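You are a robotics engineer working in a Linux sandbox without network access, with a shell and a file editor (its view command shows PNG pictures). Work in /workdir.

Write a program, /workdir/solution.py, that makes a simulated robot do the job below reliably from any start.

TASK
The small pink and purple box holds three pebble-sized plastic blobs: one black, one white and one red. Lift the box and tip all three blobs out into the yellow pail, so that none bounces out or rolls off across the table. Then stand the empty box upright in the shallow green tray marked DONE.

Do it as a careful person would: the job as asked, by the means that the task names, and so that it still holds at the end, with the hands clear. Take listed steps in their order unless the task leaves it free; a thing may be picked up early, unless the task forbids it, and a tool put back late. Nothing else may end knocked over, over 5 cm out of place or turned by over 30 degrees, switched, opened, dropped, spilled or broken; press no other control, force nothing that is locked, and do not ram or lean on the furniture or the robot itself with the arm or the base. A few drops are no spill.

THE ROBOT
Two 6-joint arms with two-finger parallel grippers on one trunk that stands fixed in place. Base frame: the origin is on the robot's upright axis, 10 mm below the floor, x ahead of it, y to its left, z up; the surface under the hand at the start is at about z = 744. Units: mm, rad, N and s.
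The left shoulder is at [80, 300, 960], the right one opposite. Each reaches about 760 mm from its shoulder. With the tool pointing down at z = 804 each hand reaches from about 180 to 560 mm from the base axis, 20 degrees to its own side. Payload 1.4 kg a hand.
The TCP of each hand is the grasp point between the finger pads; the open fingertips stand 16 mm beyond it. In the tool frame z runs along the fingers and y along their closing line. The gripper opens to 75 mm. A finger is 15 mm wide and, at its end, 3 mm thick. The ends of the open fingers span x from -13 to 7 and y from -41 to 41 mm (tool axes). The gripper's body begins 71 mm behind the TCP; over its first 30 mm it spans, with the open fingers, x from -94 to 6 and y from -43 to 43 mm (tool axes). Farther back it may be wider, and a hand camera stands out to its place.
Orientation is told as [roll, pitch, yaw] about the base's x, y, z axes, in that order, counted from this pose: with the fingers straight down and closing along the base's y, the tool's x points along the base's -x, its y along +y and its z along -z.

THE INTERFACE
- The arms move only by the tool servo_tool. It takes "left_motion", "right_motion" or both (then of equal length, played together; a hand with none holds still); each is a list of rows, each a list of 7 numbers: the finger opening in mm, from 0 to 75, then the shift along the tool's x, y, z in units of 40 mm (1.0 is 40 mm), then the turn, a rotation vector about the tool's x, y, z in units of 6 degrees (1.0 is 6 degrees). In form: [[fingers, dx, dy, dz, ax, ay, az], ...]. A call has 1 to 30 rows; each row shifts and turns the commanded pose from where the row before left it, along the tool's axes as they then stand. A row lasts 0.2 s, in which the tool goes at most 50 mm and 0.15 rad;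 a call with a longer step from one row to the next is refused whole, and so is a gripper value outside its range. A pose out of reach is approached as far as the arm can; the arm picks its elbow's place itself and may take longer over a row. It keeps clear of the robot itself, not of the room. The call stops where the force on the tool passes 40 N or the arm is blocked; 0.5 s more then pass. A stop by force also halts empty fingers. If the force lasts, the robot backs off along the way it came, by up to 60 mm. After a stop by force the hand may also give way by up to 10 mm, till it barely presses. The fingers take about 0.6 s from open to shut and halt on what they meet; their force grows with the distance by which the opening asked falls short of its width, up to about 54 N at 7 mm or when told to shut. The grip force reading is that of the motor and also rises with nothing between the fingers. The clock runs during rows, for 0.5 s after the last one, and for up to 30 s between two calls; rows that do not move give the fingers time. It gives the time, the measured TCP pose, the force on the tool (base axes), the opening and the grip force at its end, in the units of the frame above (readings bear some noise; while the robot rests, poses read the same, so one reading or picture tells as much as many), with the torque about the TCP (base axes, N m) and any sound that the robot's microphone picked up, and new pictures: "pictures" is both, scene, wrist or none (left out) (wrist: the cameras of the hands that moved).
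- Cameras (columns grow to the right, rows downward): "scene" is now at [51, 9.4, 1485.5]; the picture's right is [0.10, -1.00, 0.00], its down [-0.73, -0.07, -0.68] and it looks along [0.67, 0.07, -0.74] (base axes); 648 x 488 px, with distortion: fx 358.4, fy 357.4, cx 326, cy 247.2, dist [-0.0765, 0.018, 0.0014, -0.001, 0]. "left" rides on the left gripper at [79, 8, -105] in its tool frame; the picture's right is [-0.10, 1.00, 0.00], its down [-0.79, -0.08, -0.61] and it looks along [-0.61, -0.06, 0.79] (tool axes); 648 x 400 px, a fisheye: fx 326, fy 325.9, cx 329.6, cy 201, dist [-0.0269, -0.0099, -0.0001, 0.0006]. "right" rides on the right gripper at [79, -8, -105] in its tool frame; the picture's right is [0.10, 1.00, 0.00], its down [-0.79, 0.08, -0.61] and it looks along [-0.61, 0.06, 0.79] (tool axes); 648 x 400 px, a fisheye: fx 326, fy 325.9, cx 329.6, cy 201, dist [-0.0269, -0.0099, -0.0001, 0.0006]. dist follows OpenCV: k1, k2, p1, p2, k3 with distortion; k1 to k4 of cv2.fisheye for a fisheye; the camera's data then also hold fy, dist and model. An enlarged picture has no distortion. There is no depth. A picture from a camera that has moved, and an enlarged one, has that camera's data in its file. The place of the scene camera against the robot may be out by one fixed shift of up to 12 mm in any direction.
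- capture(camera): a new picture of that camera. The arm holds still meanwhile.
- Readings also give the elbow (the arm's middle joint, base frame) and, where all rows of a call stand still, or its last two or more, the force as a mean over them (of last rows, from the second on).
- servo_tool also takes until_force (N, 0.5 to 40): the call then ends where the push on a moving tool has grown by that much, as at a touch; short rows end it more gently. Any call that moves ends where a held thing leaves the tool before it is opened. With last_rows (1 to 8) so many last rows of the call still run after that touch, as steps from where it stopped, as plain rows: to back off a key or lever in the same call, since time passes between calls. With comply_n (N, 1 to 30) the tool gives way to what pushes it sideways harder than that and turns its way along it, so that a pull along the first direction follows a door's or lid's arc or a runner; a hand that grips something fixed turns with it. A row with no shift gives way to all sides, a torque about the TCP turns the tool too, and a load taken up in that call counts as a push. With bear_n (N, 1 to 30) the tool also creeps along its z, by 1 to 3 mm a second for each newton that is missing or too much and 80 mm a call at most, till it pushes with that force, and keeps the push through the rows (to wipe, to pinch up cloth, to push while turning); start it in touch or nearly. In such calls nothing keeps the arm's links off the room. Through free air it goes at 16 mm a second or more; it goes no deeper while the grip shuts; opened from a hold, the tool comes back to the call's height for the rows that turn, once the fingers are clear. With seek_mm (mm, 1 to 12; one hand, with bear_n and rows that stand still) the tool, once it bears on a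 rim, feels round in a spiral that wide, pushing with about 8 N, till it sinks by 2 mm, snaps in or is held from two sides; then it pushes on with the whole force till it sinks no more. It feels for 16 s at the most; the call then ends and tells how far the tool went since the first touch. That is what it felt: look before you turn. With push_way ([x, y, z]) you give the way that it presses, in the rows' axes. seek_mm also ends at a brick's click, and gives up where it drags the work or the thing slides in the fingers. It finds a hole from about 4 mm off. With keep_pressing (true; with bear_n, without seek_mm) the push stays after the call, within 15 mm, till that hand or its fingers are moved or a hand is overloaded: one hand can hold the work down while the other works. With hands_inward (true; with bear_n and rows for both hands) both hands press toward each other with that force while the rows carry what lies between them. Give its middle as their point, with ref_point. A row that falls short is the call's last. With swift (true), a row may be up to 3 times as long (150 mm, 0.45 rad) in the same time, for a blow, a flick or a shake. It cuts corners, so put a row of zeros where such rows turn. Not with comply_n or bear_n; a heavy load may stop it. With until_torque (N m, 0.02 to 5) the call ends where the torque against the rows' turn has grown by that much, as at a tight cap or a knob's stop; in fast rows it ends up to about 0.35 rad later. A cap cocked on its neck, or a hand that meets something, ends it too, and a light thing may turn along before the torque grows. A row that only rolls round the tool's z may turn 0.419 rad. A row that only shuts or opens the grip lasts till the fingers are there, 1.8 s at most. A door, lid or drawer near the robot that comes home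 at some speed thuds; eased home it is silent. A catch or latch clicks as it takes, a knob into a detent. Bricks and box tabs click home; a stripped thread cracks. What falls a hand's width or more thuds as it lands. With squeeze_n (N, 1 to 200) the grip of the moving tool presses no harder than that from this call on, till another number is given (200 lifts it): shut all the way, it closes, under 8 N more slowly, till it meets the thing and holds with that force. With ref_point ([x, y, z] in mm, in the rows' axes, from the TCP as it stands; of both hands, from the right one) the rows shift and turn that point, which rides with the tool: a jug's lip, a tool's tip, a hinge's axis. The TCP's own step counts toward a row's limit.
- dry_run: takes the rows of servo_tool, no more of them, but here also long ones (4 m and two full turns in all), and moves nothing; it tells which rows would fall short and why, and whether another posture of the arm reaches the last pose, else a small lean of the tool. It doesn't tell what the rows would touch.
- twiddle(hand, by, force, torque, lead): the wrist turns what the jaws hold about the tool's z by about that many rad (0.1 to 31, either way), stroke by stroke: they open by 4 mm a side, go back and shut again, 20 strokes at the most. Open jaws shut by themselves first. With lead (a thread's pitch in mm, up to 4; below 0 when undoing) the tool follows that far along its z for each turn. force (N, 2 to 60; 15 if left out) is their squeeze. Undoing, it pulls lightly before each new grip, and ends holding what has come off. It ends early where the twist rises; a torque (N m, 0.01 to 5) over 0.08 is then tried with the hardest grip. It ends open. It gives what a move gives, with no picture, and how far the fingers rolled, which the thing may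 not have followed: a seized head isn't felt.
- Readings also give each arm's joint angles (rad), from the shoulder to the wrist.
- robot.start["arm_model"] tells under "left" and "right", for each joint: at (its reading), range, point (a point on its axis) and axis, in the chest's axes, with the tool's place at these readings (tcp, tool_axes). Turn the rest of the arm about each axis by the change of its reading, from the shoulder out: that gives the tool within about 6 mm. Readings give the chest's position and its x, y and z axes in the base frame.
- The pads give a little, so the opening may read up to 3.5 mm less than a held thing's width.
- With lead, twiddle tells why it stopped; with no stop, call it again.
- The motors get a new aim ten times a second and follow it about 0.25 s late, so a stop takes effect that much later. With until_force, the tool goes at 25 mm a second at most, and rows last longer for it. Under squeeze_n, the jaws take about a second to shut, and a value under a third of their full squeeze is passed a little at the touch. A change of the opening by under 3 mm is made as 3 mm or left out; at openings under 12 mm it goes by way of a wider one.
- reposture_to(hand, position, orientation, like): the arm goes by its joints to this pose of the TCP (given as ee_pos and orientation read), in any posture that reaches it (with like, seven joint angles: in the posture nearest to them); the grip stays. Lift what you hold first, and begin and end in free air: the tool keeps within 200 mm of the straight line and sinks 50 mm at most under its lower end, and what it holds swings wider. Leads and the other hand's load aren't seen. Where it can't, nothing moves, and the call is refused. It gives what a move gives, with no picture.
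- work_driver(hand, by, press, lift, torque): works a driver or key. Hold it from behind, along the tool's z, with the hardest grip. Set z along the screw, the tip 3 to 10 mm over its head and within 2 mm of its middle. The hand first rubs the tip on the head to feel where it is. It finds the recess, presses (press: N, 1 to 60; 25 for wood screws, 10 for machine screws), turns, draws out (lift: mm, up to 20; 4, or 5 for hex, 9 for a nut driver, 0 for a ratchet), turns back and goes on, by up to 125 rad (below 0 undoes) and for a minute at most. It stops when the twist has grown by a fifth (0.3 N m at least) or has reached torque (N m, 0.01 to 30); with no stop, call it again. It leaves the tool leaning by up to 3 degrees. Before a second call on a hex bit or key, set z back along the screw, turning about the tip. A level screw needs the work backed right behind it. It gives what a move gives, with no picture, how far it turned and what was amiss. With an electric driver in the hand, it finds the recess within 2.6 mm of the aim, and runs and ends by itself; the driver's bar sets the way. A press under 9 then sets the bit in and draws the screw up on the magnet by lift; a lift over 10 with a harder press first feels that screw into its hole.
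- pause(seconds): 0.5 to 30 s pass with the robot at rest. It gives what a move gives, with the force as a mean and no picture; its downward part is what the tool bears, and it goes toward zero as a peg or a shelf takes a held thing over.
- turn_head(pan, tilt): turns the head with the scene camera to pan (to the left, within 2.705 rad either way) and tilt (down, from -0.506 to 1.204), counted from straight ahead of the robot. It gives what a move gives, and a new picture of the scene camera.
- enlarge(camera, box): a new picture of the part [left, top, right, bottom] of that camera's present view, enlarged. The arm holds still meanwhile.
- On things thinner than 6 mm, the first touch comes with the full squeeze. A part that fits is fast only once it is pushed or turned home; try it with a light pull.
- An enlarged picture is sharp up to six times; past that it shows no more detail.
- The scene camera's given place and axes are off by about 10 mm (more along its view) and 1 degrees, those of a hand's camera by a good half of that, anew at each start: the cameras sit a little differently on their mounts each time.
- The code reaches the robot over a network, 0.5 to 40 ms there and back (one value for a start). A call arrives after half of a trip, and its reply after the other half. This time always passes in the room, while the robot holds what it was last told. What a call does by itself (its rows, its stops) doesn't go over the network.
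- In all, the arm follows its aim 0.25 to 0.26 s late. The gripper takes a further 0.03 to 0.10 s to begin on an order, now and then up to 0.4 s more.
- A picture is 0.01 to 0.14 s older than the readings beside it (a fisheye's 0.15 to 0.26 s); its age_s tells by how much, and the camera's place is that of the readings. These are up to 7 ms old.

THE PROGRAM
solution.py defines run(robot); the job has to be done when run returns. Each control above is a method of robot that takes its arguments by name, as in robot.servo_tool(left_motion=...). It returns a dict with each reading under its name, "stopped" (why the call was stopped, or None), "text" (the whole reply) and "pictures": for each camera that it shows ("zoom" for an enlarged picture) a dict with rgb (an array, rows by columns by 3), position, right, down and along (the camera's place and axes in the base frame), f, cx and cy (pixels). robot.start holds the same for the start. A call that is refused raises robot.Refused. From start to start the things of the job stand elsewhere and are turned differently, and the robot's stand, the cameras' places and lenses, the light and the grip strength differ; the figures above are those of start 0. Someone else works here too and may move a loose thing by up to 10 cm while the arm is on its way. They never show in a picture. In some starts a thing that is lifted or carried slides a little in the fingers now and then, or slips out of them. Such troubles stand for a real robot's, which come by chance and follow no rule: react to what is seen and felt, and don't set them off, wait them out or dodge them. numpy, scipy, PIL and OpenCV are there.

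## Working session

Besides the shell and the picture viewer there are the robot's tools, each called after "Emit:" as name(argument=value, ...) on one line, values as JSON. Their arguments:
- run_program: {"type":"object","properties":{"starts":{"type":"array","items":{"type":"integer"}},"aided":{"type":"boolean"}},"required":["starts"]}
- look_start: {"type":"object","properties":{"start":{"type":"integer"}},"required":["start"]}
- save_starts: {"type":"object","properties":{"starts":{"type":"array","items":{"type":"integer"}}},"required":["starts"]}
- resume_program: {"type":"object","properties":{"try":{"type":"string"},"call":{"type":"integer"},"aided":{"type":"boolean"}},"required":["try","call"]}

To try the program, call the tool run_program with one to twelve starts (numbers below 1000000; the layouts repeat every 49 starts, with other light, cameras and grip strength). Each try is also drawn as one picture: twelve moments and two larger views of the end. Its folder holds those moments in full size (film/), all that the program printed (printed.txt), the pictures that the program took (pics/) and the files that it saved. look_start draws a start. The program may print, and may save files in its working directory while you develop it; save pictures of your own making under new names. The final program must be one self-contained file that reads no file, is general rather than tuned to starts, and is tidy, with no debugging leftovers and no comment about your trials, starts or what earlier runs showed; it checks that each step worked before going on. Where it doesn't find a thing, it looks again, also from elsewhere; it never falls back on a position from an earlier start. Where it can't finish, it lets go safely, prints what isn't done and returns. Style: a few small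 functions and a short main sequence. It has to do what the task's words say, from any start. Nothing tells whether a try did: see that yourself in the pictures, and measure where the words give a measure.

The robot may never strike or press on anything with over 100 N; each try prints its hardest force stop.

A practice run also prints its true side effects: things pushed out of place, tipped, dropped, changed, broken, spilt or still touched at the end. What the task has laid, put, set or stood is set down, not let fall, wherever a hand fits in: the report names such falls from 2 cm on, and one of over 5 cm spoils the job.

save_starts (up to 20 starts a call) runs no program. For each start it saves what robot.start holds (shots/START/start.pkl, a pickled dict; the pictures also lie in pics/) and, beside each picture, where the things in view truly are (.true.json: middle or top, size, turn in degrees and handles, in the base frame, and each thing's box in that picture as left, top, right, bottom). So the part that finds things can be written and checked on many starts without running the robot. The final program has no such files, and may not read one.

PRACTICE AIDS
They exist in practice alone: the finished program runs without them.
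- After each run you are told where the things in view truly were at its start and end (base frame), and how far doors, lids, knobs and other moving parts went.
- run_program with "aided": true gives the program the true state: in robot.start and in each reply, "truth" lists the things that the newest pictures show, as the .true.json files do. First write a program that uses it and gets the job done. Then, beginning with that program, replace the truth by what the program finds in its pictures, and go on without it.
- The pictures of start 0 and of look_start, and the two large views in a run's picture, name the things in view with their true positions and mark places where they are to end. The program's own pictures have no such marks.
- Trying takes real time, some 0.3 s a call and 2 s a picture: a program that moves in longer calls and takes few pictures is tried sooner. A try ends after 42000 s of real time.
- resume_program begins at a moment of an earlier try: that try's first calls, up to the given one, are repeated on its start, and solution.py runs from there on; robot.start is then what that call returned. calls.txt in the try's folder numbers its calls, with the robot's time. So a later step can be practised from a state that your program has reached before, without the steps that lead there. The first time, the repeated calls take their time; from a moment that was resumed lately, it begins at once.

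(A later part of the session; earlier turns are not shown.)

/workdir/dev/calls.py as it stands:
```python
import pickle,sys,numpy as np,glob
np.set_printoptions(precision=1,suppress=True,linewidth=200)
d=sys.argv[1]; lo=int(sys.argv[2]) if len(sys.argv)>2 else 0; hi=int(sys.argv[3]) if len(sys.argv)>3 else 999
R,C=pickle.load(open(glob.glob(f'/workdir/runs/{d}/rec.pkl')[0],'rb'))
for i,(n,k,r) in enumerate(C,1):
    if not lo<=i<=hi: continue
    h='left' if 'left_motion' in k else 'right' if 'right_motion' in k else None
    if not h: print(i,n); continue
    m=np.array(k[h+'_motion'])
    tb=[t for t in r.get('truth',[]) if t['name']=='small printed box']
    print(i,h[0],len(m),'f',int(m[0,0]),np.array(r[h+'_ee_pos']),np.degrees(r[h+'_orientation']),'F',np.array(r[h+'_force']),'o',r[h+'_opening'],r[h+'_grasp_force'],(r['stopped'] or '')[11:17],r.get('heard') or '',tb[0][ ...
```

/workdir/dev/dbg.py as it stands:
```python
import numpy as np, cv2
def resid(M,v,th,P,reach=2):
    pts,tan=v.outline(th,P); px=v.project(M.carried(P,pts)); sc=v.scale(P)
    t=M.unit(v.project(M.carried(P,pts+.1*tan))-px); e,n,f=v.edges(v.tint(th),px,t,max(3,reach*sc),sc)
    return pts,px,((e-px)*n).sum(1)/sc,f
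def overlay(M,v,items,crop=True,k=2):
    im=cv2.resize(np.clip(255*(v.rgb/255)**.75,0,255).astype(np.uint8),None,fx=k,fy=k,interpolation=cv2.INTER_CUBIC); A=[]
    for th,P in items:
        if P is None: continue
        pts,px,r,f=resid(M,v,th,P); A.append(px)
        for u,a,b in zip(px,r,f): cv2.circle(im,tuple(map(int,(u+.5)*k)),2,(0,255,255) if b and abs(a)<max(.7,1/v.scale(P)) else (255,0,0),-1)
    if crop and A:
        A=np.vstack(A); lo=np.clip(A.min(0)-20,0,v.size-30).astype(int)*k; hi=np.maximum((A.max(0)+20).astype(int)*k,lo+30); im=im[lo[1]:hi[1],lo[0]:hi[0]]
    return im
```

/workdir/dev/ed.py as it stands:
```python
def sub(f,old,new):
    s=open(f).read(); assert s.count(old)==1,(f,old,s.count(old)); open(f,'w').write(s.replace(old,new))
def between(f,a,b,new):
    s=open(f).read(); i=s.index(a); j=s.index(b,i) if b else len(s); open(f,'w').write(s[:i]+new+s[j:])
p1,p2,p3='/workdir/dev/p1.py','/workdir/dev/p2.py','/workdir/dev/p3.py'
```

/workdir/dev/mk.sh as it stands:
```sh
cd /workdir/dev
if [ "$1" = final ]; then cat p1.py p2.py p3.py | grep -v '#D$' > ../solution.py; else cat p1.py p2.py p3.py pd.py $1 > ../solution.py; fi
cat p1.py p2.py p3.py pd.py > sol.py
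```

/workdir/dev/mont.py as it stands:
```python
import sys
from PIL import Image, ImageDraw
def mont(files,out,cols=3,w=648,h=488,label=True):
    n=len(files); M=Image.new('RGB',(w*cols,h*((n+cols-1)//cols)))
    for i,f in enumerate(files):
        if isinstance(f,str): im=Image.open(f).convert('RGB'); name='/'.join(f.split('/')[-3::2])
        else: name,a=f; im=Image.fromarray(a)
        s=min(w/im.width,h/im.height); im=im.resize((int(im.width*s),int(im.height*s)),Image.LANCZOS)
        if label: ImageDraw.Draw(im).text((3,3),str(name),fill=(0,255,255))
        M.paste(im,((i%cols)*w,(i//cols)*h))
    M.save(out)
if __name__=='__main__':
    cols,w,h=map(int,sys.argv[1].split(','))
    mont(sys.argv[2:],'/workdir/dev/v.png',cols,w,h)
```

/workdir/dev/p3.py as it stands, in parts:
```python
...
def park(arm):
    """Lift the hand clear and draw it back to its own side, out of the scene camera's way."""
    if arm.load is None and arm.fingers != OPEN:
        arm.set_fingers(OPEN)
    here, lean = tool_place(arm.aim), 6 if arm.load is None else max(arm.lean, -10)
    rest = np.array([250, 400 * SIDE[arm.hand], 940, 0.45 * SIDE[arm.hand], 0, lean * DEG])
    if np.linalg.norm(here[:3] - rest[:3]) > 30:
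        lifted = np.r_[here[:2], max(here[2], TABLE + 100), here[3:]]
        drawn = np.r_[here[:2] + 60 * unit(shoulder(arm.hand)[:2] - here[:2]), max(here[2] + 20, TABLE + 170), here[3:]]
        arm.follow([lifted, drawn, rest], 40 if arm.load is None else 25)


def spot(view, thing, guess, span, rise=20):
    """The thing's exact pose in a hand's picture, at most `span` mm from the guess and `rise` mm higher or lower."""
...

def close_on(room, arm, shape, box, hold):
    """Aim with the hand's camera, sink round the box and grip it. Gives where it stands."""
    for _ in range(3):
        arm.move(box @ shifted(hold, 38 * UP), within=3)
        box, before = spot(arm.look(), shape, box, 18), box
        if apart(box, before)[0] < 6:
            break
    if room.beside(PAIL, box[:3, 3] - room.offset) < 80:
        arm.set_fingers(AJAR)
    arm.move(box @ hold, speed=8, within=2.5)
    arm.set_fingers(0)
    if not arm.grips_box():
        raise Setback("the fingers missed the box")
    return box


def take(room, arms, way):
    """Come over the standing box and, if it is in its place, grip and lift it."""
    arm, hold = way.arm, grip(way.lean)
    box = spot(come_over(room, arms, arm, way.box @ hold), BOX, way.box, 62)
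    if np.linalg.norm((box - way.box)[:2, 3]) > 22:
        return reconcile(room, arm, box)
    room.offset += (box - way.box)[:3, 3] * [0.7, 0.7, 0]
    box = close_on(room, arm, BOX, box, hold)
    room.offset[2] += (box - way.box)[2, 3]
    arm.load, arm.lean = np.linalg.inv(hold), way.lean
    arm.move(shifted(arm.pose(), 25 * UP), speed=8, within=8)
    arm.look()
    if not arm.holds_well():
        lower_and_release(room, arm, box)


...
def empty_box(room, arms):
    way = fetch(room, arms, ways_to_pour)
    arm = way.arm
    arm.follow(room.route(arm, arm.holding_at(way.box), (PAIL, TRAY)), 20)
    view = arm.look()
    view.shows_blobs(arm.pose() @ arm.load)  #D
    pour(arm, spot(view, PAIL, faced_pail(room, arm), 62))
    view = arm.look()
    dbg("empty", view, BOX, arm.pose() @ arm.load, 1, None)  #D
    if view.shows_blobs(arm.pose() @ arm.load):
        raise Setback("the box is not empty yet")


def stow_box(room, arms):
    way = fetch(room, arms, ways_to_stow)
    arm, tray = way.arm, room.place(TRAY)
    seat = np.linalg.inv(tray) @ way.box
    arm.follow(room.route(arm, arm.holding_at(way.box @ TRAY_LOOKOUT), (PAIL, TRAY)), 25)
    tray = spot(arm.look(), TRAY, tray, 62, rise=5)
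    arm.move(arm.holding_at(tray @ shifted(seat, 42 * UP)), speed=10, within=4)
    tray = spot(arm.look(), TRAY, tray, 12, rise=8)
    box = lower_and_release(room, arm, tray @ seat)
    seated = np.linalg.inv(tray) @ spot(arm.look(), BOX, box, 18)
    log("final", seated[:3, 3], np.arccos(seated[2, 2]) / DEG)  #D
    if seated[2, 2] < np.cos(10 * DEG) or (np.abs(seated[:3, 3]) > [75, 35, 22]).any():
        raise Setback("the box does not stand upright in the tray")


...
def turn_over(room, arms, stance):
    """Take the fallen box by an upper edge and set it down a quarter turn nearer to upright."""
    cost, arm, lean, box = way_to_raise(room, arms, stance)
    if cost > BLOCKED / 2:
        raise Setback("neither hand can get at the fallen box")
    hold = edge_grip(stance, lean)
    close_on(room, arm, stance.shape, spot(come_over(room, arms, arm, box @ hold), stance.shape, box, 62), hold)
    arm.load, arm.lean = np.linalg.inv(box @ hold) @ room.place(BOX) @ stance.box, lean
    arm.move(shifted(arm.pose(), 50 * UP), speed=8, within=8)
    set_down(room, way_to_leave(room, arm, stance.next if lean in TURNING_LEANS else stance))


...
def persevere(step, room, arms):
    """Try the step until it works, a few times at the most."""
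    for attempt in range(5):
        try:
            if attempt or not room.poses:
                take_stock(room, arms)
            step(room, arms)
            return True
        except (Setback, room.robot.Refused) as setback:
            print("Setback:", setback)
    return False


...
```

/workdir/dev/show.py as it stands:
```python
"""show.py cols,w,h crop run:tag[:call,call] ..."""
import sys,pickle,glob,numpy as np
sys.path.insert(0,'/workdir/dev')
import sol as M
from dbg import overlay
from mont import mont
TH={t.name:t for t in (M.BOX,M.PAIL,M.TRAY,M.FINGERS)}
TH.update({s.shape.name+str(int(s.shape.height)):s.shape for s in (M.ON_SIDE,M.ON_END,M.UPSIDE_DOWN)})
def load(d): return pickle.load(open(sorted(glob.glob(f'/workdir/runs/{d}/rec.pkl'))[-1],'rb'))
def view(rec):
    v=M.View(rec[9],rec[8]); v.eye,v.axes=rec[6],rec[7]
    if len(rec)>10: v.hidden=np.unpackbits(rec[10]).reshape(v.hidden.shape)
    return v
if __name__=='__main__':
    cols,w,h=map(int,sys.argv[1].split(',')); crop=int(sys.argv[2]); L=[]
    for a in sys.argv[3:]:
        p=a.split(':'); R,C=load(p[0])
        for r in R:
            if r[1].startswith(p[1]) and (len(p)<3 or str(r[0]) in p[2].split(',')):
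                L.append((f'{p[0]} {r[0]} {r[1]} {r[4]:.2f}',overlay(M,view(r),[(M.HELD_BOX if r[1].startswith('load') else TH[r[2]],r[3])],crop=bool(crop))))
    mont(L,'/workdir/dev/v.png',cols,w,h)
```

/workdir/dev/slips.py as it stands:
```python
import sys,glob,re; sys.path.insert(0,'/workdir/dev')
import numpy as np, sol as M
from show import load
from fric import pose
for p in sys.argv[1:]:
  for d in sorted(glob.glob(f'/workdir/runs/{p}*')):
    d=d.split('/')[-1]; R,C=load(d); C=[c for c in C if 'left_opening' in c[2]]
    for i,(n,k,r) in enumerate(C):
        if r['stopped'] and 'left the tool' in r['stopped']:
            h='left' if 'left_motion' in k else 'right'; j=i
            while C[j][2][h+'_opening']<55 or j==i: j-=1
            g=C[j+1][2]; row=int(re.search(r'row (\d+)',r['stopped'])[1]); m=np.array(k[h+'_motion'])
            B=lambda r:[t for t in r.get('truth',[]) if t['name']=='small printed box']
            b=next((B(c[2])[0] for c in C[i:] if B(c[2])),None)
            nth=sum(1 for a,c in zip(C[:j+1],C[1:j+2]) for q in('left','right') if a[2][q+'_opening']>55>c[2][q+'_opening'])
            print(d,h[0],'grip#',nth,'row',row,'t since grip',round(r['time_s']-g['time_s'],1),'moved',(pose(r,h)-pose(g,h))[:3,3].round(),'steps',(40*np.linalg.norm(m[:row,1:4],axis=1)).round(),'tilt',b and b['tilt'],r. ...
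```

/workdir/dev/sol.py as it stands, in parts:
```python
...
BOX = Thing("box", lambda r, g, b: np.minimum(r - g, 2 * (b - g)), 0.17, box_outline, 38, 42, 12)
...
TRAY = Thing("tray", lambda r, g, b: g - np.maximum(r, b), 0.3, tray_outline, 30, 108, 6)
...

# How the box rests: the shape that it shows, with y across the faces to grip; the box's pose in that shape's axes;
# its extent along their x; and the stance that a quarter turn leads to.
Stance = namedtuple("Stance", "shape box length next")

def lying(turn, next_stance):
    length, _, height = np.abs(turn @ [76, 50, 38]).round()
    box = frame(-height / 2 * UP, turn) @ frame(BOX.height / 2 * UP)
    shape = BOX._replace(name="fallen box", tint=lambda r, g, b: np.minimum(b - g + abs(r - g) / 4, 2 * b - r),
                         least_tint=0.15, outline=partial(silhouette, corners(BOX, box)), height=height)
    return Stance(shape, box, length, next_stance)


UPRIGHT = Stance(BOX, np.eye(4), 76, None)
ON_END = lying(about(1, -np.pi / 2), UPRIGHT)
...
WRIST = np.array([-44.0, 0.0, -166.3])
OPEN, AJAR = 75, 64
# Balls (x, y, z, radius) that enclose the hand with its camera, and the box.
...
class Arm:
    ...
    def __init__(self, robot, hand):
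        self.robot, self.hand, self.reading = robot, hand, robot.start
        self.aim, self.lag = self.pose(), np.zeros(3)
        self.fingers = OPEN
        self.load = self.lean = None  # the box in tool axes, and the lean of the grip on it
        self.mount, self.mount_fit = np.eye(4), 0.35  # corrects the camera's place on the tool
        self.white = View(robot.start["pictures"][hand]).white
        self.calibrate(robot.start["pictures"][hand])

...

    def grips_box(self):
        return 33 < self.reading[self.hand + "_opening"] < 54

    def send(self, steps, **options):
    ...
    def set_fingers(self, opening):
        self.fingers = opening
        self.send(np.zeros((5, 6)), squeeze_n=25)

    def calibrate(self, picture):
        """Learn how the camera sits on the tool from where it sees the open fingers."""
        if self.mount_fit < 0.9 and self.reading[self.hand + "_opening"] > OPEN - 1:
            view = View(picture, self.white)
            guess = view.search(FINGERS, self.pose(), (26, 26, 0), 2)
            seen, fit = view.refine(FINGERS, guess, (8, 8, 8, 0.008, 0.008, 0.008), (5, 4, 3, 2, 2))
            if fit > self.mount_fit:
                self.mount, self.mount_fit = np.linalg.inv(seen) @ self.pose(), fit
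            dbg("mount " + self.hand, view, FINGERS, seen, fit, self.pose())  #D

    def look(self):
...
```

```bash
cd /workdir/dev && grep -E 'rough|HEARD' ../runs/018_start30/log.txt; tail -16 ../runs/018_start34/log.txt | cut -c1-130; python calls.py 018_start34 105 113 | cut -c1-150; python show.py 3,420,260 0 018_start34:tray 018_start34:box:113
```

```text
[39] rough 24.7
[62] rough 4.7
[87] route right 0.0 0.0 0.0 0.5 0.2 0.1
[89] box box [475.4  30.2 783.6] fit=1.00 d=[ 4.6  2.2 -1.7] r=[ 3.8 -5.2 -0.2]
[93] box box [469.   26.  785.4] fit=1.00 d=[-6.4 -4.2  1.9] r=[-0.2 -0.6 -0.7]
[95] box box [468.6  27.  786.1] fit=1.00 d=[-0.4  1.   0.7] r=[0.2 0.1 0. ]
[102] scene pail [561.1  87.8 834.1] fit=0.67 d=[ 0.9  0.4 -0.9] r=[-0.3 -0.1  6.4]
[102] scene tray [ 532.8 -206.3  765.5] fit=0.26 d=[ 2.1 -1.8  0.5] r=[-0.   0.  -1.3]
[102] ways [('r', 0, 4.0), ('r', 10, 1.1), ('r', 20, 0.2), ('r', 30, 0.4)]
[102] route right -60.0 60.0 35.0 0.1 0.7 0.0
[104] load0 box [ 531.9 -235.7  853.7] fit=0.67 d=[-0.1  0.2  0.8] r=[ 0.3 -0.1 -0. ]
[104] load1 box [ 531.4 -237.8  855. ] fit=0.92 d=[-0.7 -1.9  2.1] r=[ 0.   0.1 -0.3]
[104] load taken
[104] tray tray [ 575.4 -180.8  778.3] fit=0.52 d=[ 16.9 -15.    0.2] r=[ 0.5 -0.6 -2.1]
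[106] tray tray [ 579.7 -178.7  772.3] fit=1.00 d=[ 4.3  2.1 -6. ] r=[ 1.8 -0.8  1.2]
[109] touch [3.7 0.8 3.1] [-8.1, -2.0, 0.9]
[113] box box [ 587.  -187.7  785.7] fit=1.00 d=[ 7.6 -0.1 -0.2] r=[-2.2 -5.  -0.3]
[113] final [ -5.  -10.2  13.6] 5.804004642585106
105 r 9 f 0 [ 571.5 -190.   813.7] [ -0.6 -21.5  67.5] F [-14.3  -2.6  -0.6] o 49.5 21.1   [555.0, -201.0, 802.0]
106 r 1 f 0 [ 571.9 -190.   813.5] [ -0.7 -21.5  67.5] F [-7.1 -2.1 -0.2] o 49.5 21.0   [556.0, -201.0, 802.0]
107 r 8 f 0 [ 577.2 -187.6  787.2] [ -0.7 -22.4  68. ] F [-12.6  -2.1   0.8] o 49.5 21.2   [560.0, -196.0, 775.0]
108 r 18 f 0 [ 581.4 -185.2  770.7] [ -1.4 -22.9  68.5] F [-1.7 -0.2  4.8] o 49.5 21.2   [565.0, -195.0, 759.0]
109 r 4 f 0 [ 580.4 -185.2  771.9] [ -0.9 -22.6  68.4] F [-8.1 -2.   0.9] o 49.5 21.8   [563.0, -196.0, 760.0]
110 r 5 f 64 [ 580.2 -184.9  772. ] [ -0.9 -22.6  68.6] F [-4.2 -0.2  0. ] o 63.6 0.0   [565.0, -196.0, 757.0]
111 r 9 f 64 [ 579.  -186.2  834.5] [  0.6 -21.8  68.1] F [-0.5 -0.2 -2. ] o 63.6 0.0   [562.0, -195.0, 757.0]
112 r 5 f 75 [ 579.4 -185.7  834.9] [  0.5 -21.9  68.1] F [ 2.5  0.1 -1.1] o 75.0 0.0   [562.0, -195.0, 757.0]
113 r 1 f 75 [ 579.4 -185.7  834.9] [  0.5 -21.9  68.1] F [ 2.8 -0.3 -1.8] o 75.0 0.0   [562.0, -195.0, 757.0]
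```

View /workdir/dev/v.png

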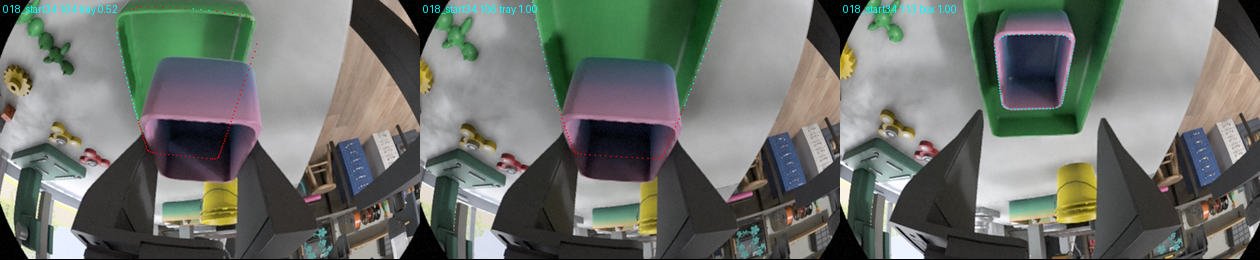

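```bash
cd /workdir/dev && cat > e9.py <<'EOF'
from ed import *
sub(p1,'''# How the box rests: the shape that it shows, with y across the faces to grip; the box's pose in that shape's axes;
# its extent along their x; and the stance that a quarter turn leads to.
Stance = namedtuple("Stance", "shape box length next")''','''# How the box rests: the shape that it shows, with y across the faces to grip; the box's pose in that shape's axes;
# its extents along their x and y; and the stance that a quarter turn leads to.
Stance = namedtuple("Stance", "shape box length width next")''')
sub(p1,'length, _, height = np','length, width, height = np')
sub(p1,'Stance(shape, box, length, next_stance)','Stance(shape, box, length, width, next_stance)')
sub(p1,'np.eye(4), 76, None','np.eye(4), 76, 50, None')
sub(p2,'''        self.load = self.lean = None  # the box in tool axes, and the lean of the grip on it
''','''        self.load = self.lean = self.width = None  # the box in tool axes; the lean and width of the grip on it
''')
sub(p2,'return 33 < self.reading[self.hand + "_opening"] < 54','return abs(self.reading[self.hand + "_opening"] + 1 - self.width) < 5')
sub(p3,'def close_on(room, arm, shape, box, hold):','def close_on(room, arm, stance, box, hold):')
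sub(p3,'spot(arm.look(), shape, box, 18)','spot(arm.look(), stance.shape, box, 18)')
sub(p3,'''    arm.set_fingers(0)
''','''    arm.set_fingers(0)
    arm.width = stance.width
''')
sub(p3,'close_on(room, arm, BOX, box, hold)','close_on(room, arm, UPRIGHT, box, hold)')
sub(p3,'close_on(room, arm, stance.shape, spot','close_on(room, arm, stance, spot')
sub(p3,'''    seated = np.linalg.inv(tray) @ spot(arm.look(), BOX, box, 18)
''','''    view = arm.look()
    seated = np.linalg.inv(spot(view, TRAY, tray, 18, rise=8)) @ spot(view, BOX, box, 18)
''')
sub(p3,'for attempt in range(5):','for attempt in range(7):')
EOF
python e9.py; sh mk.sh; python slips.py 012 013 014 018 | sed 's/steps.*\]//' | cut -c1-150; python calls.py 018_start30 18 20 | cut -c1-170
```

```text
012_start15 l grip# 1 row 5 t since grip 6.2 moved [-23. -38.  51.]  tilt 0 None
012_start8 l grip# 1 row 4 t since grip 5.8 moved [-6.  0. 72.]  tilt 0 None
012_start8 r grip# 4 row 6 t since grip 6.1 moved [-50.  -9.  52.]  tilt 0 None
013_start23 r grip# 3 row 4 t since grip 4.6 moved [ 6. -8. 51.]  tilt 0 None
013_start31 r grip# 4 row 5 t since grip 6.0 moved [-7. -6. 54.]  tilt 0 None
014_start18 l grip# 2 row 30 t since grip 56.3 moved [ -73. -171.  159.]  tilt 90 thud
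014_start24 l grip# 2 row 5 t since grip 6.1 moved [ -0.   1. 100.]  tilt 0 None
014_start45 r grip# 3 row 5 t since grip 5.8 moved [-38. -43.  56.]  tilt 0 None
014_start45 r grip# 4 row 9 t since grip 6.0 moved [ -65. -144.   59.]  tilt 0 None
018_start19 l grip# 2 row 7 t since grip 5.8 moved [-28.   9.  44.]  tilt 0 None
018_start27 l grip# 3 row 7 t since grip 2.7 moved [ 2. -1. 28.]  tilt 0 None
018_start30 l grip# 1 row 21 t since grip 7.8 moved [ -43. -106.   39.]  tilt 0 None
018_start33 r grip# 2 row 11 t since grip 6.1 moved [-49. -12.  61.]  tilt 0 None
18 capture
19 l 22 f 0 [436.  194.8 797.2] [  2.2 -28.5 -85.6] F [-0.5 -0.4  0.3] o 37.2 0.1 row 21  [440.0, 205.0, 758.0]
20 l 30 f 0 [254.9 397.3 943.2] [ -0.1 -30.4  23.5] F [-1.4  0.4 -1.2] o 0.9 0.0   [440.0, 205.0, 758.0]
```

```bash
cd /workdir/dev && cat > e10.py <<'EOF'
from ed import *
sub(p2,'''    def grips_box(self):
        return abs(self.reading[self.hand + "_opening"] + 1 - self.width) < 5
''','''    def opening(self):
        return self.reading[self.hand + "_opening"]

    def grips_box(self):
        return -6 < self.opening() - self.width < 4
''')
sub(p2,'self.reading[self.hand + "_opening"] > OPEN - 1','self.opening() > OPEN - 1')
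sub(p2,'OPEN, AJAR = 75, 64','OPEN, AJAR, SHUT = 75, 64, 0')
sub(p3,'arm.set_fingers(0)','arm.set_fingers(SHUT)')
sub(p3,'''    if arm.load is None and arm.fingers != OPEN:
        arm.set_fingers(OPEN)
''','''    if arm.load is None and arm.fingers == SHUT:
        arm.set_fingers(min(arm.opening() + 15, OPEN))  # frees what they pinch, without spreading inside the box
''')
sub(p3,'''40 if arm.load is None else 25)
''','''40 if arm.load is None else 25)
    if arm.load is None and arm.fingers != OPEN:
        arm.set_fingers(OPEN)
''')
EOF
python e10.py; sh mk.sh
```

```text
(no output)
```

Emit:
run_program(starts=[134,137,139,140,141,142,145,146], aided=true)

```text
start 134: the program ran to its end; ended at 182 s after 98 calls; force stops 0; side effects: none; picture: runs/019_start134/film.png
truly, at the start (base frame, mm): small printed box middle [490.0, 286.0, 758.0], turned -5.0 degrees; small pail middle [627.0, 50.0, 790.0], turned 47.0 degrees; purge blob middle [490.0, 285.0, 750.0], turned -95.0 degrees; purge blob middle [513.0, 283.0, 750.0], turned -95.0 degrees; purge blob middle [469.0, 287.0, 750.0], turned -95.0 degrees; print tray middle [403.0, -103.0, 754.0], turned 10.0 degrees; open printer console cover middle [521.0, 422.0, 826.0], turned to -0.0 degrees (shut 0.0, open 150.0); open printer start button middle [539.0, 393.0, 811.0], slid to -0.0 (shut 0.0, open 3.0); open printer stop button middle [539.0, 393.0, 784.0], slid to -0.0 (shut 0.0, open 3.0); open printer file dial middle [533.0, 438.0, 797.0], turned to 0.0 degrees (shut 0.0, open 120.0); green flexi lizard first link middle [581.0, -312.0, 745.0], turned to 0.0 degrees (shut 0.0, open 28.0); flexi lizard middle [578.0, -341.0, 748.0], turned -95.0 degrees; green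 flexi lizard second link middle [582.0, -291.0, 745.0], turned to -0.0 degrees (shut 0.0, open 28.0); green flexi lizard third link middle [584.0, -270.0, 744.0], turned to -0.0 degrees (shut 0.0, open 28.0); green flexi lizard fourth link middle [586.0, -249.0, 744.0], turned to 0.0 degrees (shut 0.0, open 28.0); green flexi lizard fifth link middle [588.0, -228.0, 743.0], turned to -0.0 degrees (shut 0.0, open 28.0)
truly, at the end (base frame, mm): small printed box middle [407.0, -102.0, 762.0], turned -171.0 degrees; small pail middle [627.0, 50.0, 790.0], turned 47.0 degrees; print tray middle [403.0, -103.0, 754.0], turned 10.0 degrees; open printer console cover middle [521.0, 422.0, 826.0], turned to -0.0 degrees (shut 0.0, open 150.0); flexi lizard middle [578.0, -341.0, 748.0], turned -95.0 degrees; green flexi lizard first link middle [581.0, -312.0, 745.0], turned to 0.0 degrees (shut 0.0, open 28.0); green flexi lizard second link middle [582.0, -291.0, 745.0], turned to -0.0 degrees (shut 0.0, open 28.0); print tray middle [585.0, -495.0, 754.0], turned -95.0 degrees; green flexi lizard third link middle [584.0, -270.0, 744.0], turned to -0.0 degrees (shut 0.0, open 28.0); green flexi lizard fourth link middle [586.0, -249.0, 744.0], turned to 0.0 degrees (shut 0.0, open 28.0); green flexi lizard fifth link middle [588.0, -228.0, 743.0], turned to -0.0 degrees (shut 0.0, open 28.0); doll shoe middle [649.0, 355.0, 775.0], turned -95.0 degrees; build plate middle [606.0, 630.0, 838.0], turned -91.0 degrees; open printer print head middle [683.0, 481.0, 970.0], slid to 148.0 (shut 0.0, open 150.0); open printer bed middle [613.0, 630.0, 824.0], slid to -0.0 (shut 0.0, open 160.0)
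truly, parts that move: open printer console cover turns from 0 (shut) to 150 (open) degrees: -0 at the start, -0 to -0 on the way, -0 at the end; open printer start button slides from 0 (shut) to 3 (open) mm: -0 at the start, -0 to -0 on the way, -0 at the end; open printer stop button slides from 0 (shut) to 3 (open) mm: -0 at the start, -0 to -0 on the way, -0 at the end; open printer file dial turns from 0 (shut) to 120 (open) degrees: 0 at the start, 0 to 0 on the way, 0 at the end; green flexi lizard first link turns from 0 (shut) to 28 (open) degrees: 0 at the start, 0 to 0 on the way, 0 at the end; green flexi lizard second link turns from 0 (shut) to 28 (open) degrees: -0 at the start, -0 to -0 on the way, -0 at the end; green flexi lizard third link turns from 0 (shut) to 28 (open) degrees: -0 at the start, -0 to -0 on the way, -0 at the end; green flexi lizard fourth link turns from 0 (shut) to 28 (open) degrees: 0 at the start, 0 to 0 on the way, 0 at the end

start 137: the program ran to its end; ended at 185 s after 101 calls; force stops 0; side effects: none; picture: runs/019_start137/film.png
truly, at the start (base frame, mm): small printed box middle [497.0, 298.0, 756.0], turned 2.0 degrees; small pail middle [615.0, 213.0, 787.0], turned -47.0 degrees; purge blob middle [497.0, 297.0, 748.0], turned -88.0 degrees; purge blob middle [520.0, 298.0, 748.0], turned -88.0 degrees; purge blob middle [476.0, 297.0, 748.0], turned -88.0 degrees; print tray middle [463.0, -113.0, 752.0], turned 7.0 degrees; open printer console cover middle [512.0, 437.0, 824.0], turned to -0.0 degrees (shut 0.0, open 150.0); open printer start button middle [534.0, 410.0, 809.0], slid to -0.0 (shut 0.0, open 3.0); open printer stop button middle [534.0, 410.0, 782.0], slid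 to -0.0 (shut 0.0, open 3.0); small pail wire handle middle [596.0, 195.0, 793.0], turned to -0.0 degrees (shut 0.0, open 138.0); green flexi lizard first link middle [654.0, -286.0, 742.0], turned to 0.0 degrees (shut 0.0, open 28.0); doll shoe middle [647.0, 385.0, 773.0], turned -88.0 degrees; flexi lizard middle [655.0, -315.0, 745.0], turned -88.0 degrees; green flexi lizard second link middle [654.0, -265.0, 742.0], turned to -0.0 degrees (shut 0.0, open 28.0); green flexi lizard third link middle [653.0, -244.0, 742.0], turned to -0.0 degrees (shut 0.0, open 28.0); green flexi lizard fourth link middle [653.0, -223.0, 741.0], turned to 0.0 degrees (shut 0.0, open 28.0)
truly, at the end (base frame, mm): small printed box middle [465.0, -113.0, 760.0], turned -172.0 degrees; small pail middle [614.0, 213.0, 787.0], turned -47.0 degrees; print tray middle [463.0, -113.0, 752.0], turned 7.0 degrees; open printer console cover middle [512.0, 437.0, 824.0], turned to -0.0 degrees (shut 0.0, open 150.0); build plate middle [573.0, 653.0, 836.0], turned -84.0 degrees; small pail wire handle middle [595.0, 195.0, 793.0], turned to -0.0 degrees (shut 0.0, open 138.0); open printer print head middle [667.0, 513.0, 967.0], slid to 148.0 (shut 0.0, open 150.0); open printer bed middle [580.0, 653.0, 821.0], slid to -0.0 (shut 0.0, open 160.0); doll shoe middle [647.0, 385.0, 773.0], turned -88.0 degrees
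truly, parts that move: open printer console cover turns from 0 (shut) to 150 (open) degrees: -0 at the start, -0 to -0 on the way, -0 at the end; open printer start button slides from 0 (shut) to 3 (open) mm: -0 at the start, -0 to -0 on the way, -0 at the end; open printer stop button slides from 0 (shut) to 3 (open) mm: -0 at the start, -0 to -0 on the way, -0 at the end; small pail wire handle turns from 0 (shut) to 138 (open) degrees: -0 at the start, -0 to -0 on the way, -0 at the end; green flexi lizard first link turns from 0 (shut) to 28 (open) degrees: 0 at the start, 0 to 0 on the way, 0 at the end; green flexi lizard second link turns from 0 (shut) to 28 (open) degrees: -0 at the start, -0 to -0 on the way, -0 at the end; green flexi lizard third link turns from 0 (shut) to 28 (open) degrees: -0 at the start, -0 to -0 on the way, -0 at the end; green flexi lizard fourth link turns from 0 (shut) to 28 (open) degrees: 0 at the start, 0 to 0 on the way, 0 at the end

start 139: the program ran to its end; ended at 178 s after 96 calls; force stops 0; side effects: none; picture: runs/019_start139/film.png
truly, at the start (base frame, mm): small printed box middle [509.0, 310.0, 762.0], turned 1.0 degrees; small pail middle [619.0, 225.0, 793.0], turned 0.0 degrees; purge blob middle [509.0, 309.0, 754.0], turned -89.0 degrees; purge blob middle [532.0, 310.0, 754.0], turned -89.0 degrees; purge blob middle [488.0, 309.0, 754.0], turned -89.0 degrees; print tray middle [503.0, -54.0, 758.0], turned -26.0 degrees; flexi lizard middle [662.0, -304.0, 752.0], turned -89.0 degrees; green flexi lizard first link middle [661.0, -275.0, 749.0], turned to 0.0 degrees (shut 0.0, open 28.0); green flexi lizard second link middle [661.0, -254.0, 748.0], turned to -0.0 degrees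 (shut 0.0, open 28.0); open printer console cover middle [524.0, 449.0, 830.0], turned to -0.0 degrees (shut 0.0, open 150.0); green flexi lizard third link middle [660.0, -233.0, 748.0], turned to -0.0 degrees (shut 0.0, open 28.0); green flexi lizard fourth link middle [660.0, -212.0, 747.0], turned to 0.0 degrees (shut 0.0, open 28.0); green flexi lizard fifth link middle [659.0, -191.0, 747.0], turned to -0.0 degrees (shut 0.0, open 28.0); build plate middle [587.0, 664.0, 842.0], turned -85.0 degrees; open printer bed middle [594.0, 665.0, 827.0], slid to -0.0 (shut 0.0, open 160.0); print tray middle [685.0, -457.0, 758.0], turned -89.0 degrees
truly, at the end (base frame, mm): small printed box middle [507.0, -54.0, 766.0], turned 154.0 degrees; small pail middle [619.0, 225.0, 793.0], turned 0.0 degrees; print tray middle [503.0, -54.0, 758.0], turned -26.0 degrees; open printer console cover middle [524.0, 449.0, 830.0], turned to -0.0 degrees (shut 0.0, open 150.0); small pail wire handle middle [619.0, 199.0, 799.0], turned to -0.0 degrees (shut 0.0, open 138.0); doll shoe middle [659.0, 396.0, 779.0], turned -89.0 degrees; build plate middle [587.0, 664.0, 842.0], turned -85.0 degrees; open printer print head middle [680.0, 524.0, 974.0], slid to 148.0 (shut 0.0, open 150.0); open printer bed middle [594.0, 665.0, 827.0], slid to -0.0 (shut 0.0, open 160.0)
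truly, parts that move: green flexi lizard first link turns from 0 (shut) to 28 (open) degrees: 0 at the start, 0 to 0 on the way, 0 at the end; green flexi lizard second link turns from 0 (shut) to 28 (open) degrees: -0 at the start, -0 to -0 on the way, -0 at the end; open printer console cover turns from 0 (shut) to 150 (open) degrees: -0 at the start, -0 to -0 on the way, -0 at the end; green flexi lizard third link turns from 0 (shut) to 28 (open) degrees: -0 at the start, -0 to -0 on the way, -0 at the end; green flexi lizard fourth link turns from 0 (shut) to 28 (open) degrees: 0 at the start, 0 to 0 on the way, 0 at the end; green flexi lizard fifth link turns from 0 (shut) to 28 (open) degrees: -0 at the start, -0 to -0 on the way, -0 at the end; open printer bed slides from 0 (shut) to 160 (open) mm: -0 at the start, -0 to -0 on the way, -0 at the end; small pail wire handle turns from 0 (shut) to 138 (open) degrees: -0 at the start, -0 to -0 on the way, -0 at the end

start 140: the program ran to its end; ended at 304 s after 172 calls; force stops 0; side effects: none; picture: runs/019_start140/film.png
truly, at the start (base frame, mm): small printed box middle [468.0, 285.0, 744.0], turned 4.0 degrees; small pail middle [557.0, 48.0, 775.0], turned 105.0 degrees; purge blob middle [468.0, 285.0, 736.0], turned -86.0 degrees; purge blob middle [491.0, 287.0, 736.0], turned -86.0 degrees; purge blob middle [447.0, 283.0, 736.0], turned -86.0 degrees; print tray middle [504.0, -241.0, 740.0], turned 123.0 degrees; open printer console cover middle [476.0, 425.0, 812.0], turned to -0.0 degrees (shut 0.0, open 150.0); open printer start button middle [500.0, 399.0, 797.0], slid to -0.0 (shut 0.0, open 3.0); open printer stop button middle [500.0, 399.0, 770.0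], slid to -0.0 (shut 0.0, open 3.0); doll shoe middle [614.0, 379.0, 761.0], turned -86.0 degrees; green flexi lizard first link middle [651.0, -291.0, 731.0], turned to 0.0 degrees (shut 0.0, open 28.0); green flexi lizard second link middle [650.0, -270.0, 730.0], turned to -0.0 degrees (shut 0.0, open 28.0); flexi lizard middle [654.0, -319.0, 734.0], turned -86.0 degrees; green flexi lizard third link middle [648.0, -249.0, 730.0], turned to -0.0 degrees (shut 0.0, open 28.0); printed tray middle [643.0, 385.0, 756.0], turned -80.0 degrees; green flexi lizard fourth link middle [647.0, -228.0, 729.0], turned to 0.0 degrees (shut 0.0, open 28.0)
truly, at the end (base frame, mm): small printed box middle [506.0, -238.0, 748.0], turned -57.0 degrees; small pail middle [557.0, 49.0, 775.0], turned 105.0 degrees; print tray middle [504.0, -241.0, 740.0], turned 123.0 degrees; open printer console cover middle [476.0, 425.0, 812.0], turned to -0.0 degrees (shut 0.0, open 150.0); build plate middle [528.0, 644.0, 824.0], turned -82.0 degrees; open printer bed middle [535.0, 645.0, 810.0], slid to -0.0 (shut 0.0, open 160.0); open printer print head middle [628.0, 509.0, 956.0], slid to 148.0 (shut 0.0, open 150.0); doll shoe middle [614.0, 379.0, 761.0], turned -86.0 degrees; printed tray middle [643.0, 385.0, 756.0], turned -80.0 degrees
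truly, parts that move: open printer console cover turns from 0 (shut) to 150 (open) degrees: -0 at the start, -0 to -0 on the way, -0 at the end; open printer start button slides from 0 (shut) to 3 (open) mm: -0 at the start, -0 to -0 on the way, -0 at the end; open printer stop button slides from 0 (shut) to 3 (open) mm: -0 at the start, -0 to -0 on the way, -0 at the end; green flexi lizard first link turns from 0 (shut) to 28 (open) degrees: 0 at the start, 0 to 0 on the way, 0 at the end; green flexi lizard second link turns from 0 (shut) to 28 (open) degrees: -0 at the start, -0 to -0 on the way, -0 at the end; green flexi lizard third link turns from 0 (shut) to 28 (open) degrees: -0 at the start, -0 to -0 on the way, -0 at the end; green flexi lizard fourth link turns from 0 (shut) to 28 (open) degrees: 0 at the start, 0 to 0 on the way, 0 at the end; green flexi lizard fifth link turns from 0 (shut) to 28 (open) degrees: -0 at the start, -0 to -0 on the way, -0 at the end

start 141: the program ran to its end; ended at 192 s after 101 calls; force stops 0; side effects: none; picture: runs/019_start141/film.png
truly, at the start (base frame, mm): small printed box middle [465.0, 310.0, 757.0], turned -2.0 degrees; small pail middle [531.0, 80.0, 788.0], turned -41.0 degrees; purge blob middle [465.0, 309.0, 749.0], turned -92.0 degrees; purge blob middle [488.0, 308.0, 749.0], turned -92.0 degrees; purge blob middle [444.0, 310.0, 749.0], turned -92.0 degrees; print tray middle [391.0, -182.0, 753.0], turned -89.0 degrees; open printer console cover middle [489.0, 447.0, 825.0], turned to -0.0 degrees (shut 0.0, open 150.0); flexi lizard middle [579.0, -312.0, 747.0], turned -92.0 degrees; green flexi lizard first link middle [580.0, -283.0, 744.0], turned to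 0.0 degrees (shut 0.0, open 28.0); green flexi lizard second link middle [581.0, -262.0, 743.0], turned to -0.0 degrees (shut 0.0, open 28.0); green flexi lizard third link middle [582.0, -242.0, 743.0], turned to -0.0 degrees (shut 0.0, open 28.0); green flexi lizard fourth link middle [583.0, -221.0, 742.0], turned to 0.0 degrees (shut 0.0, open 28.0); green flexi lizard fifth link middle [584.0, -200.0, 742.0], turned to -0.0 degrees (shut 0.0, open 28.0); doll shoe middle [620.0, 386.0, 774.0], turned -92.0 degrees; small pail wire handle middle [514.0, 60.0, 794.0], turned to -0.0 degrees (shut 0.0, open 138.0); print tray middle [592.0, -466.0, 753.0], turned -92.0 degrees
truly, at the end (base frame, mm): small printed box middle [394.0, -170.0, 761.0], turned -88.0 degrees; small pail middle [531.0, 80.0, 788.0], turned -41.0 degrees; print tray middle [391.0, -182.0, 753.0], turned -89.0 degrees; open printer console cover middle [489.0, 447.0, 825.0], turned to -0.0 degrees (shut 0.0, open 150.0); flexi lizard middle [579.0, -312.0, 747.0], turned -92.0 degrees; print tray middle [592.0, -466.0, 753.0], turned -92.0 degrees; green flexi lizard first link middle [580.0, -283.0, 744.0], turned to 0.0 degrees (shut 0.0, open 28.0); doll shoe middle [620.0, 386.0, 774.0], turned -92.0 degrees; green flexi lizard second link middle [581.0, -262.0, 743.0], turned to -0.0 degrees (shut 0.0, open 28.0); green flexi lizard third link middle [582.0, -242.0, 743.0], turned to -0.0 degrees (shut 0.0, open 28.0); open printer print head middle [650.0, 513.0, 969.0], slid to 148.0 (shut 0.0, open 150.0); green flexi lizard fourth link middle [583.0, -221.0, 742.0], turned to 0.0 degrees (shut 0.0, open 28.0); build plate middle [566.0, 659.0, 837.0], turned -88.0 degrees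; open printer bed middle [573.0, 659.0, 823.0], slid to -0.0 (shut 0.0, open 160.0); green flexi lizard fifth link middle [584.0, -200.0, 742.0], turned to -0.0 degrees (shut 0.0, open 28.0); printed tray middle [650.0, 388.0, 769.0], turned -86.0 degrees
truly, parts that move: open printer console cover turns from 0 (shut) to 150 (open) degrees: -0 at the start, -0 to -0 on the way, -0 at the end; green flexi lizard first link turns from 0 (shut) to 28 (open) degrees: 0 at the start, 0 to 0 on the way, 0 at the end; green flexi lizard second link turns from 0 (shut) to 28 (open) degrees: -0 at the start, -0 to -0 on the way, -0 at the end; green flexi lizard third link turns from 0 (shut) to 28 (open) degrees: -0 at the start, -0 to -0 on the way, -0 at the end; green flexi lizard fourth link turns from 0 (shut) to 28 (open) degrees: 0 at the start, 0 to 0 on the way, 0 at the end; green flexi lizard fifth link turns from 0 (shut) to 28 (open) degrees: -0 at the start, -0 to -0 on the way, -0 at the end; small pail wire handle turns from 0 (shut) to 138 (open) degrees: -0 at the start, -0 to -0 on the way, -0 at the end; open printer print head slides from 0 (shut) to 150 (open) mm: 148 at the start, 148 to 148 on the way, 148 at the end

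start 142: the program ran to its end; ended at 173 s after 92 calls; force stops 0; side effects: none; picture: runs/019_start142/film.png
truly, at the start (base frame, mm): small printed box middle [509.0, 347.0, 752.0], turned 5.0 degrees; small pail middle [683.0, 181.0, 783.0], turned 75.0 degrees; purge blob middle [509.0, 347.0, 744.0], turned -85.0 degrees; purge blob middle [532.0, 348.0, 744.0], turned -85.0 degrees; print tray middle [518.0, 38.0, 748.0], turned 131.0 degrees; open printer console cover middle [516.0, 487.0, 820.0], turned to -0.0 degrees (shut 0.0, open 150.0); flexi lizard middle [702.0, -256.0, 742.0], turned -85.0 degrees; green flexi lizard first link middle [699.0, -227.0, 739.0], turned to 0.0 degrees (shut 0.0, open 28.0); build plate middle [565.0, 706.0, 832.0], turned -81.0 degrees; open printer stop button middle [540.0, 461.0, 778.0], slid to -0.0 (shut 0.0, open 3.0); green flexi lizard second link middle [698.0, -206.0, 738.0], turned to -0.0 degrees (shut 0.0, open 28.0); open printer bed middle [572.0, 707.0, 817.0], slid to -0.0 (shut 0.0, open 160.0); green flexi lizard third link middle [696.0, -185.0, 738.0], turned to -0.0 degrees (shut 0.0, open 28.0); green flexi lizard fourth link middle [694.0, -164.0, 737.0], turned to 0.0 degrees (shut 0.0, open 28.0); green flexi lizard fifth link middle [692.0, -143.0, 737.0], turned to -0.0 degrees (shut 0.0, open 28.0); print tray middle [735.0, -406.0, 748.0], turned -85.0 degrees
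truly, at the end (base frame, mm): small printed box middle [521.0, 39.0, 756.0], turned -49.0 degrees; small pail middle [683.0, 181.0, 783.0], turned 75.0 degrees; print tray middle [518.0, 38.0, 748.0], turned 131.0 degrees; open printer console cover middle [516.0, 487.0, 820.0], turned to -0.0 degrees (shut 0.0, open 150.0); doll shoe middle [654.0, 443.0, 769.0], turned -85.0 degrees; open printer print head middle [667.0, 572.0, 963.0], slid to 148.0 (shut 0.0, open 150.0); build plate middle [565.0, 706.0, 832.0], turned -81.0 degrees
truly, parts that move: open printer console cover turns from 0 (shut) to 150 (open) degrees: -0 at the start, -0 to -0 on the way, -0 at the end; green flexi lizard first link turns from 0 (shut) to 28 (open) degrees: 0 at the start, 0 to 0 on the way, 0 at the end; open printer stop button slides from 0 (shut) to 3 (open) mm: -0 at the start, -0 to -0 on the way, -0 at the end; green flexi lizard second link turns from 0 (shut) to 28 (open) degrees: -0 at the start, -0 to -0 on the way, -0 at the end; open printer bed slides from 0 (shut) to 160 (open) mm: -0 at the start, -0 to -0 on the way, -0 at the end; green flexi lizard third link turns from 0 (shut) to 28 (open) degrees: -0 at the start, -0 to -0 on the way, -0 at the end; green flexi lizard fourth link turns from 0 (shut) to 28 (open) degrees: 0 at the start, 0 to 0 on the way, 0 at the end; green flexi lizard fifth link turns from 0 (shut) to 28 (open) degrees: -0 at the start, -0 to -0 on the way, -0 at the end

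start 145: the program ran to its end; ended at 370 s after 205 calls; force stops 0; side effects: none; picture: runs/019_start145/film.png
truly, at the start (base frame, mm): small printed box middle [487.0, 294.0, 750.0], turned 1.0 degrees; small pail middle [569.0, 128.0, 782.0], turned 6.0 degrees; purge blob middle [487.0, 293.0, 742.0], turned -89.0 degrees; purge blob middle [510.0, 294.0, 742.0], turned -89.0 degrees; purge blob middle [466.0, 293.0, 742.0], turned -89.0 degrees; print tray middle [550.0, -28.0, 746.0], turned 20.0 degrees; open printer console cover middle [505.0, 433.0, 818.0], turned to -0.0 degrees (shut 0.0, open 150.0); open printer stop button middle [526.0, 405.0, 776.0], slid to -0.0 (shut 0.0, open 3.0); green flexi lizard first link middle [634.0, -293.0, 737.0], turned to 0.0 degrees (shut 0.0, open 28.0); small pail wire handle middle [572.0, 102.0, 788.0], turned to -0.0 degrees (shut 0.0, open 138.0); flexi lizard middle [634.0, -322.0, 740.0], turned -89.0 degrees; green flexi lizard second link middle [633.0, -272.0, 737.0], turned to -0.0 degrees (shut 0.0, open 28.0); doll shoe middle [639.0, 378.0, 767.0], turned -89.0 degrees; green flexi lizard third link middle [633.0, -251.0, 736.0], turned to -0.0 degrees (shut 0.0, open 28.0); green flexi lizard fourth link middle [633.0, -230.0, 736.0], turned to 0.0 degrees (shut 0.0, open 28.0); green flexi lizard fifth link middle [633.0, -209.0, 735.0], turned to -0.0 degrees (shut 0.0, open 28.0)
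truly, at the end (base frame, mm): small printed box middle [545.0, -25.0, 754.0], turned 21.0 degrees; small pail middle [569.0, 128.0, 782.0], turned 6.0 degrees; print tray middle [550.0, -28.0, 746.0], turned 20.0 degrees; open printer console cover middle [505.0, 433.0, 818.0], turned to -0.0 degrees (shut 0.0, open 150.0); open printer start button middle [526.0, 405.0, 803.0], slid to -0.0 (shut 0.0, open 3.0); open printer stop button middle [526.0, 405.0, 776.0], slid to -0.0 (shut 0.0, open 3.0); build plate middle [570.0, 647.0, 830.0], turned -85.0 degrees; doll shoe middle [639.0, 378.0, 767.0], turned -89.0 degrees; open printer print head middle [661.0, 506.0, 962.0], slid to 148.0 (shut 0.0, open 150.0); open printer bed middle [577.0, 648.0, 816.0], slid to -0.0 (shut 0.0, open 160.0); flexi lizard middle [634.0, -322.0, 740.0], turned -89.0 degrees; green flexi lizard first link middle [634.0, -293.0, 737.0], turned to 0.0 degrees (shut 0.0, open 28.0)
truly, parts that move: open printer console cover turns from 0 (shut) to 150 (open) degrees: -0 at the start, -0 to -0 on the way, -0 at the end; open printer stop button slides from 0 (shut) to 3 (open) mm: -0 at the start, -0 to -0 on the way, -0 at the end; green flexi lizard first link turns from 0 (shut) to 28 (open) degrees: 0 at the start, 0 to 0 on the way, 0 at the end; small pail wire handle turns from 0 (shut) to 138 (open) degrees: -0 at the start, -0 to -0 on the way, -0 at the end; green flexi lizard second link turns from 0 (shut) to 28 (open) degrees: -0 at the start, -0 to -0 on the way, -0 at the end; green flexi lizard third link turns from 0 (shut) to 28 (open) degrees: -0 at the start, -0 to -0 on the way, -0 at the end; green flexi lizard fourth link turns from 0 (shut) to 28 (open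) degrees: 0 at the start, 0 to 0 on the way, 0 at the end; green flexi lizard fifth link turns from 0 (shut) to 28 (open) degrees: -0 at the start, -0 to -0 on the way, -0 at the end
Setback: cannot see the tray
Setback: the box slipped out of the fingers
Setback: the tray is not where it was

start 146: the program ran to its end; ended at 240 s after 133 calls; force stops 0; side effects: none; picture: runs/019_start146/film.png
truly, at the start (base frame, mm): small printed box middle [470.0, 261.0, 758.0], turned -5.0 degrees; small pail middle [614.0, 91.0, 789.0], turned -115.0 degrees; purge blob middle [470.0, 261.0, 750.0], turned -95.0 degrees; purge blob middle [493.0, 259.0, 750.0], turned -95.0 degrees; purge blob middle [449.0, 262.0, 750.0], turned -95.0 degrees; print tray middle [416.0, -154.0, 754.0], turned -75.0 degrees; open printer console cover middle [500.0, 397.0, 826.0], turned to -0.0 degrees (shut 0.0, open 150.0); green flexi lizard second link middle [561.0, -316.0, 744.0], turned to -0.0 degrees (shut 0.0, open 28.0); green flexi lizard first link middle [559.0, -337.0, 744.0], turned to 0.0 degrees (shut 0.0, open 28.0); green flexi lizard third link middle [563.0, -295.0, 744.0], turned to -0.0 degrees (shut 0.0, open 28.0); green flexi lizard fourth link middle [565.0, -274.0, 743.0], turned to 0.0 degrees (shut 0.0, open 28.0); flexi lizard middle [557.0, -366.0, 747.0], turned -95.0 degrees; green flexi lizard fifth link middle [566.0, -253.0, 743.0], turned to -0.0 degrees (shut 0.0, open 28.0); doll shoe middle [629.0, 331.0, 775.0], turned -95.0 degrees; small pail wire handle middle [590.0, 102.0, 795.0], turned to -0.0 degrees (shut 0.0, open 138.0); printed tray middle [658.0, 331.0, 770.0], turned -89.0 degrees
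truly, at the end (base frame, mm): small printed box middle [416.0, -150.0, 762.0], turned -75.0 degrees; small pail middle [614.0, 91.0, 789.0], turned -115.0 degrees; print tray middle [416.0, -154.0, 754.0], turned -75.0 degrees; open printer console cover middle [500.0, 397.0, 826.0], turned to -0.0 degrees (shut 0.0, open 150.0); flexi lizard middle [557.0, -366.0, 747.0], turned -95.0 degrees; green flexi lizard first link middle [559.0, -337.0, 744.0], turned to 0.0 degrees (shut 0.0, open 28.0); green flexi lizard second link middle [561.0, -316.0, 744.0], turned to -0.0 degrees (shut 0.0, open 28.0); green flexi lizard third link middle [563.0, -295.0, 744.0], turned to -0.0 degrees (shut 0.0, open 28.0); green flexi lizard fourth link middle [565.0, -274.0, 743.0], turned to 0.0 degrees (shut 0.0, open 28.0); print tray middle [564.0, -520.0, 754.0], turned -95.0 degrees; green flexi lizard fifth link middle [566.0, -253.0, 743.0], turned to -0.0 degrees (shut 0.0, open 28.0); build plate middle [586.0, 605.0, 838.0], turned -91.0 degrees; open printer print head middle [663.0, 456.0, 969.0], slid to 148.0 (shut 0.0, open 150.0); open printer bed middle [593.0, 605.0, 823.0], slid to -0.0 (shut 0.0, open 160.0); doll shoe middle [629.0, 331.0, 775.0], turned -95.0 degrees
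truly, parts that move: open printer console cover turns from 0 (shut) to 150 (open) degrees: -0 at the start, -0 to -0 on the way, -0 at the end; green flexi lizard second link turns from 0 (shut) to 28 (open) degrees: -0 at the start, -0 to -0 on the way, -0 at the end; green flexi lizard first link turns from 0 (shut) to 28 (open) degrees: 0 at the start, 0 to 0 on the way, 0 at the end; green flexi lizard third link turns from 0 (shut) to 28 (open) degrees: -0 at the start, -0 to -0 on the way, -0 at the end; green flexi lizard fourth link turns from 0 (shut) to 28 (open) degrees: 0 at the start, 0 to 0 on the way, 0 at the end; green flexi lizard fifth link turns from 0 (shut) to 28 (open) degrees: -0 at the start, -0 to -0 on the way, -0 at the end; small pail wire handle turns from 0 (shut) to 138 (open) degrees: -0 at the start, -0 to -0 on the way, -0 at the end; open printer bed slides from 0 (shut) to 160 (open) mm: -0 at the start, -0 to -0 on the way, -0 at the end
Setback: the box slipped out of the fingers
```

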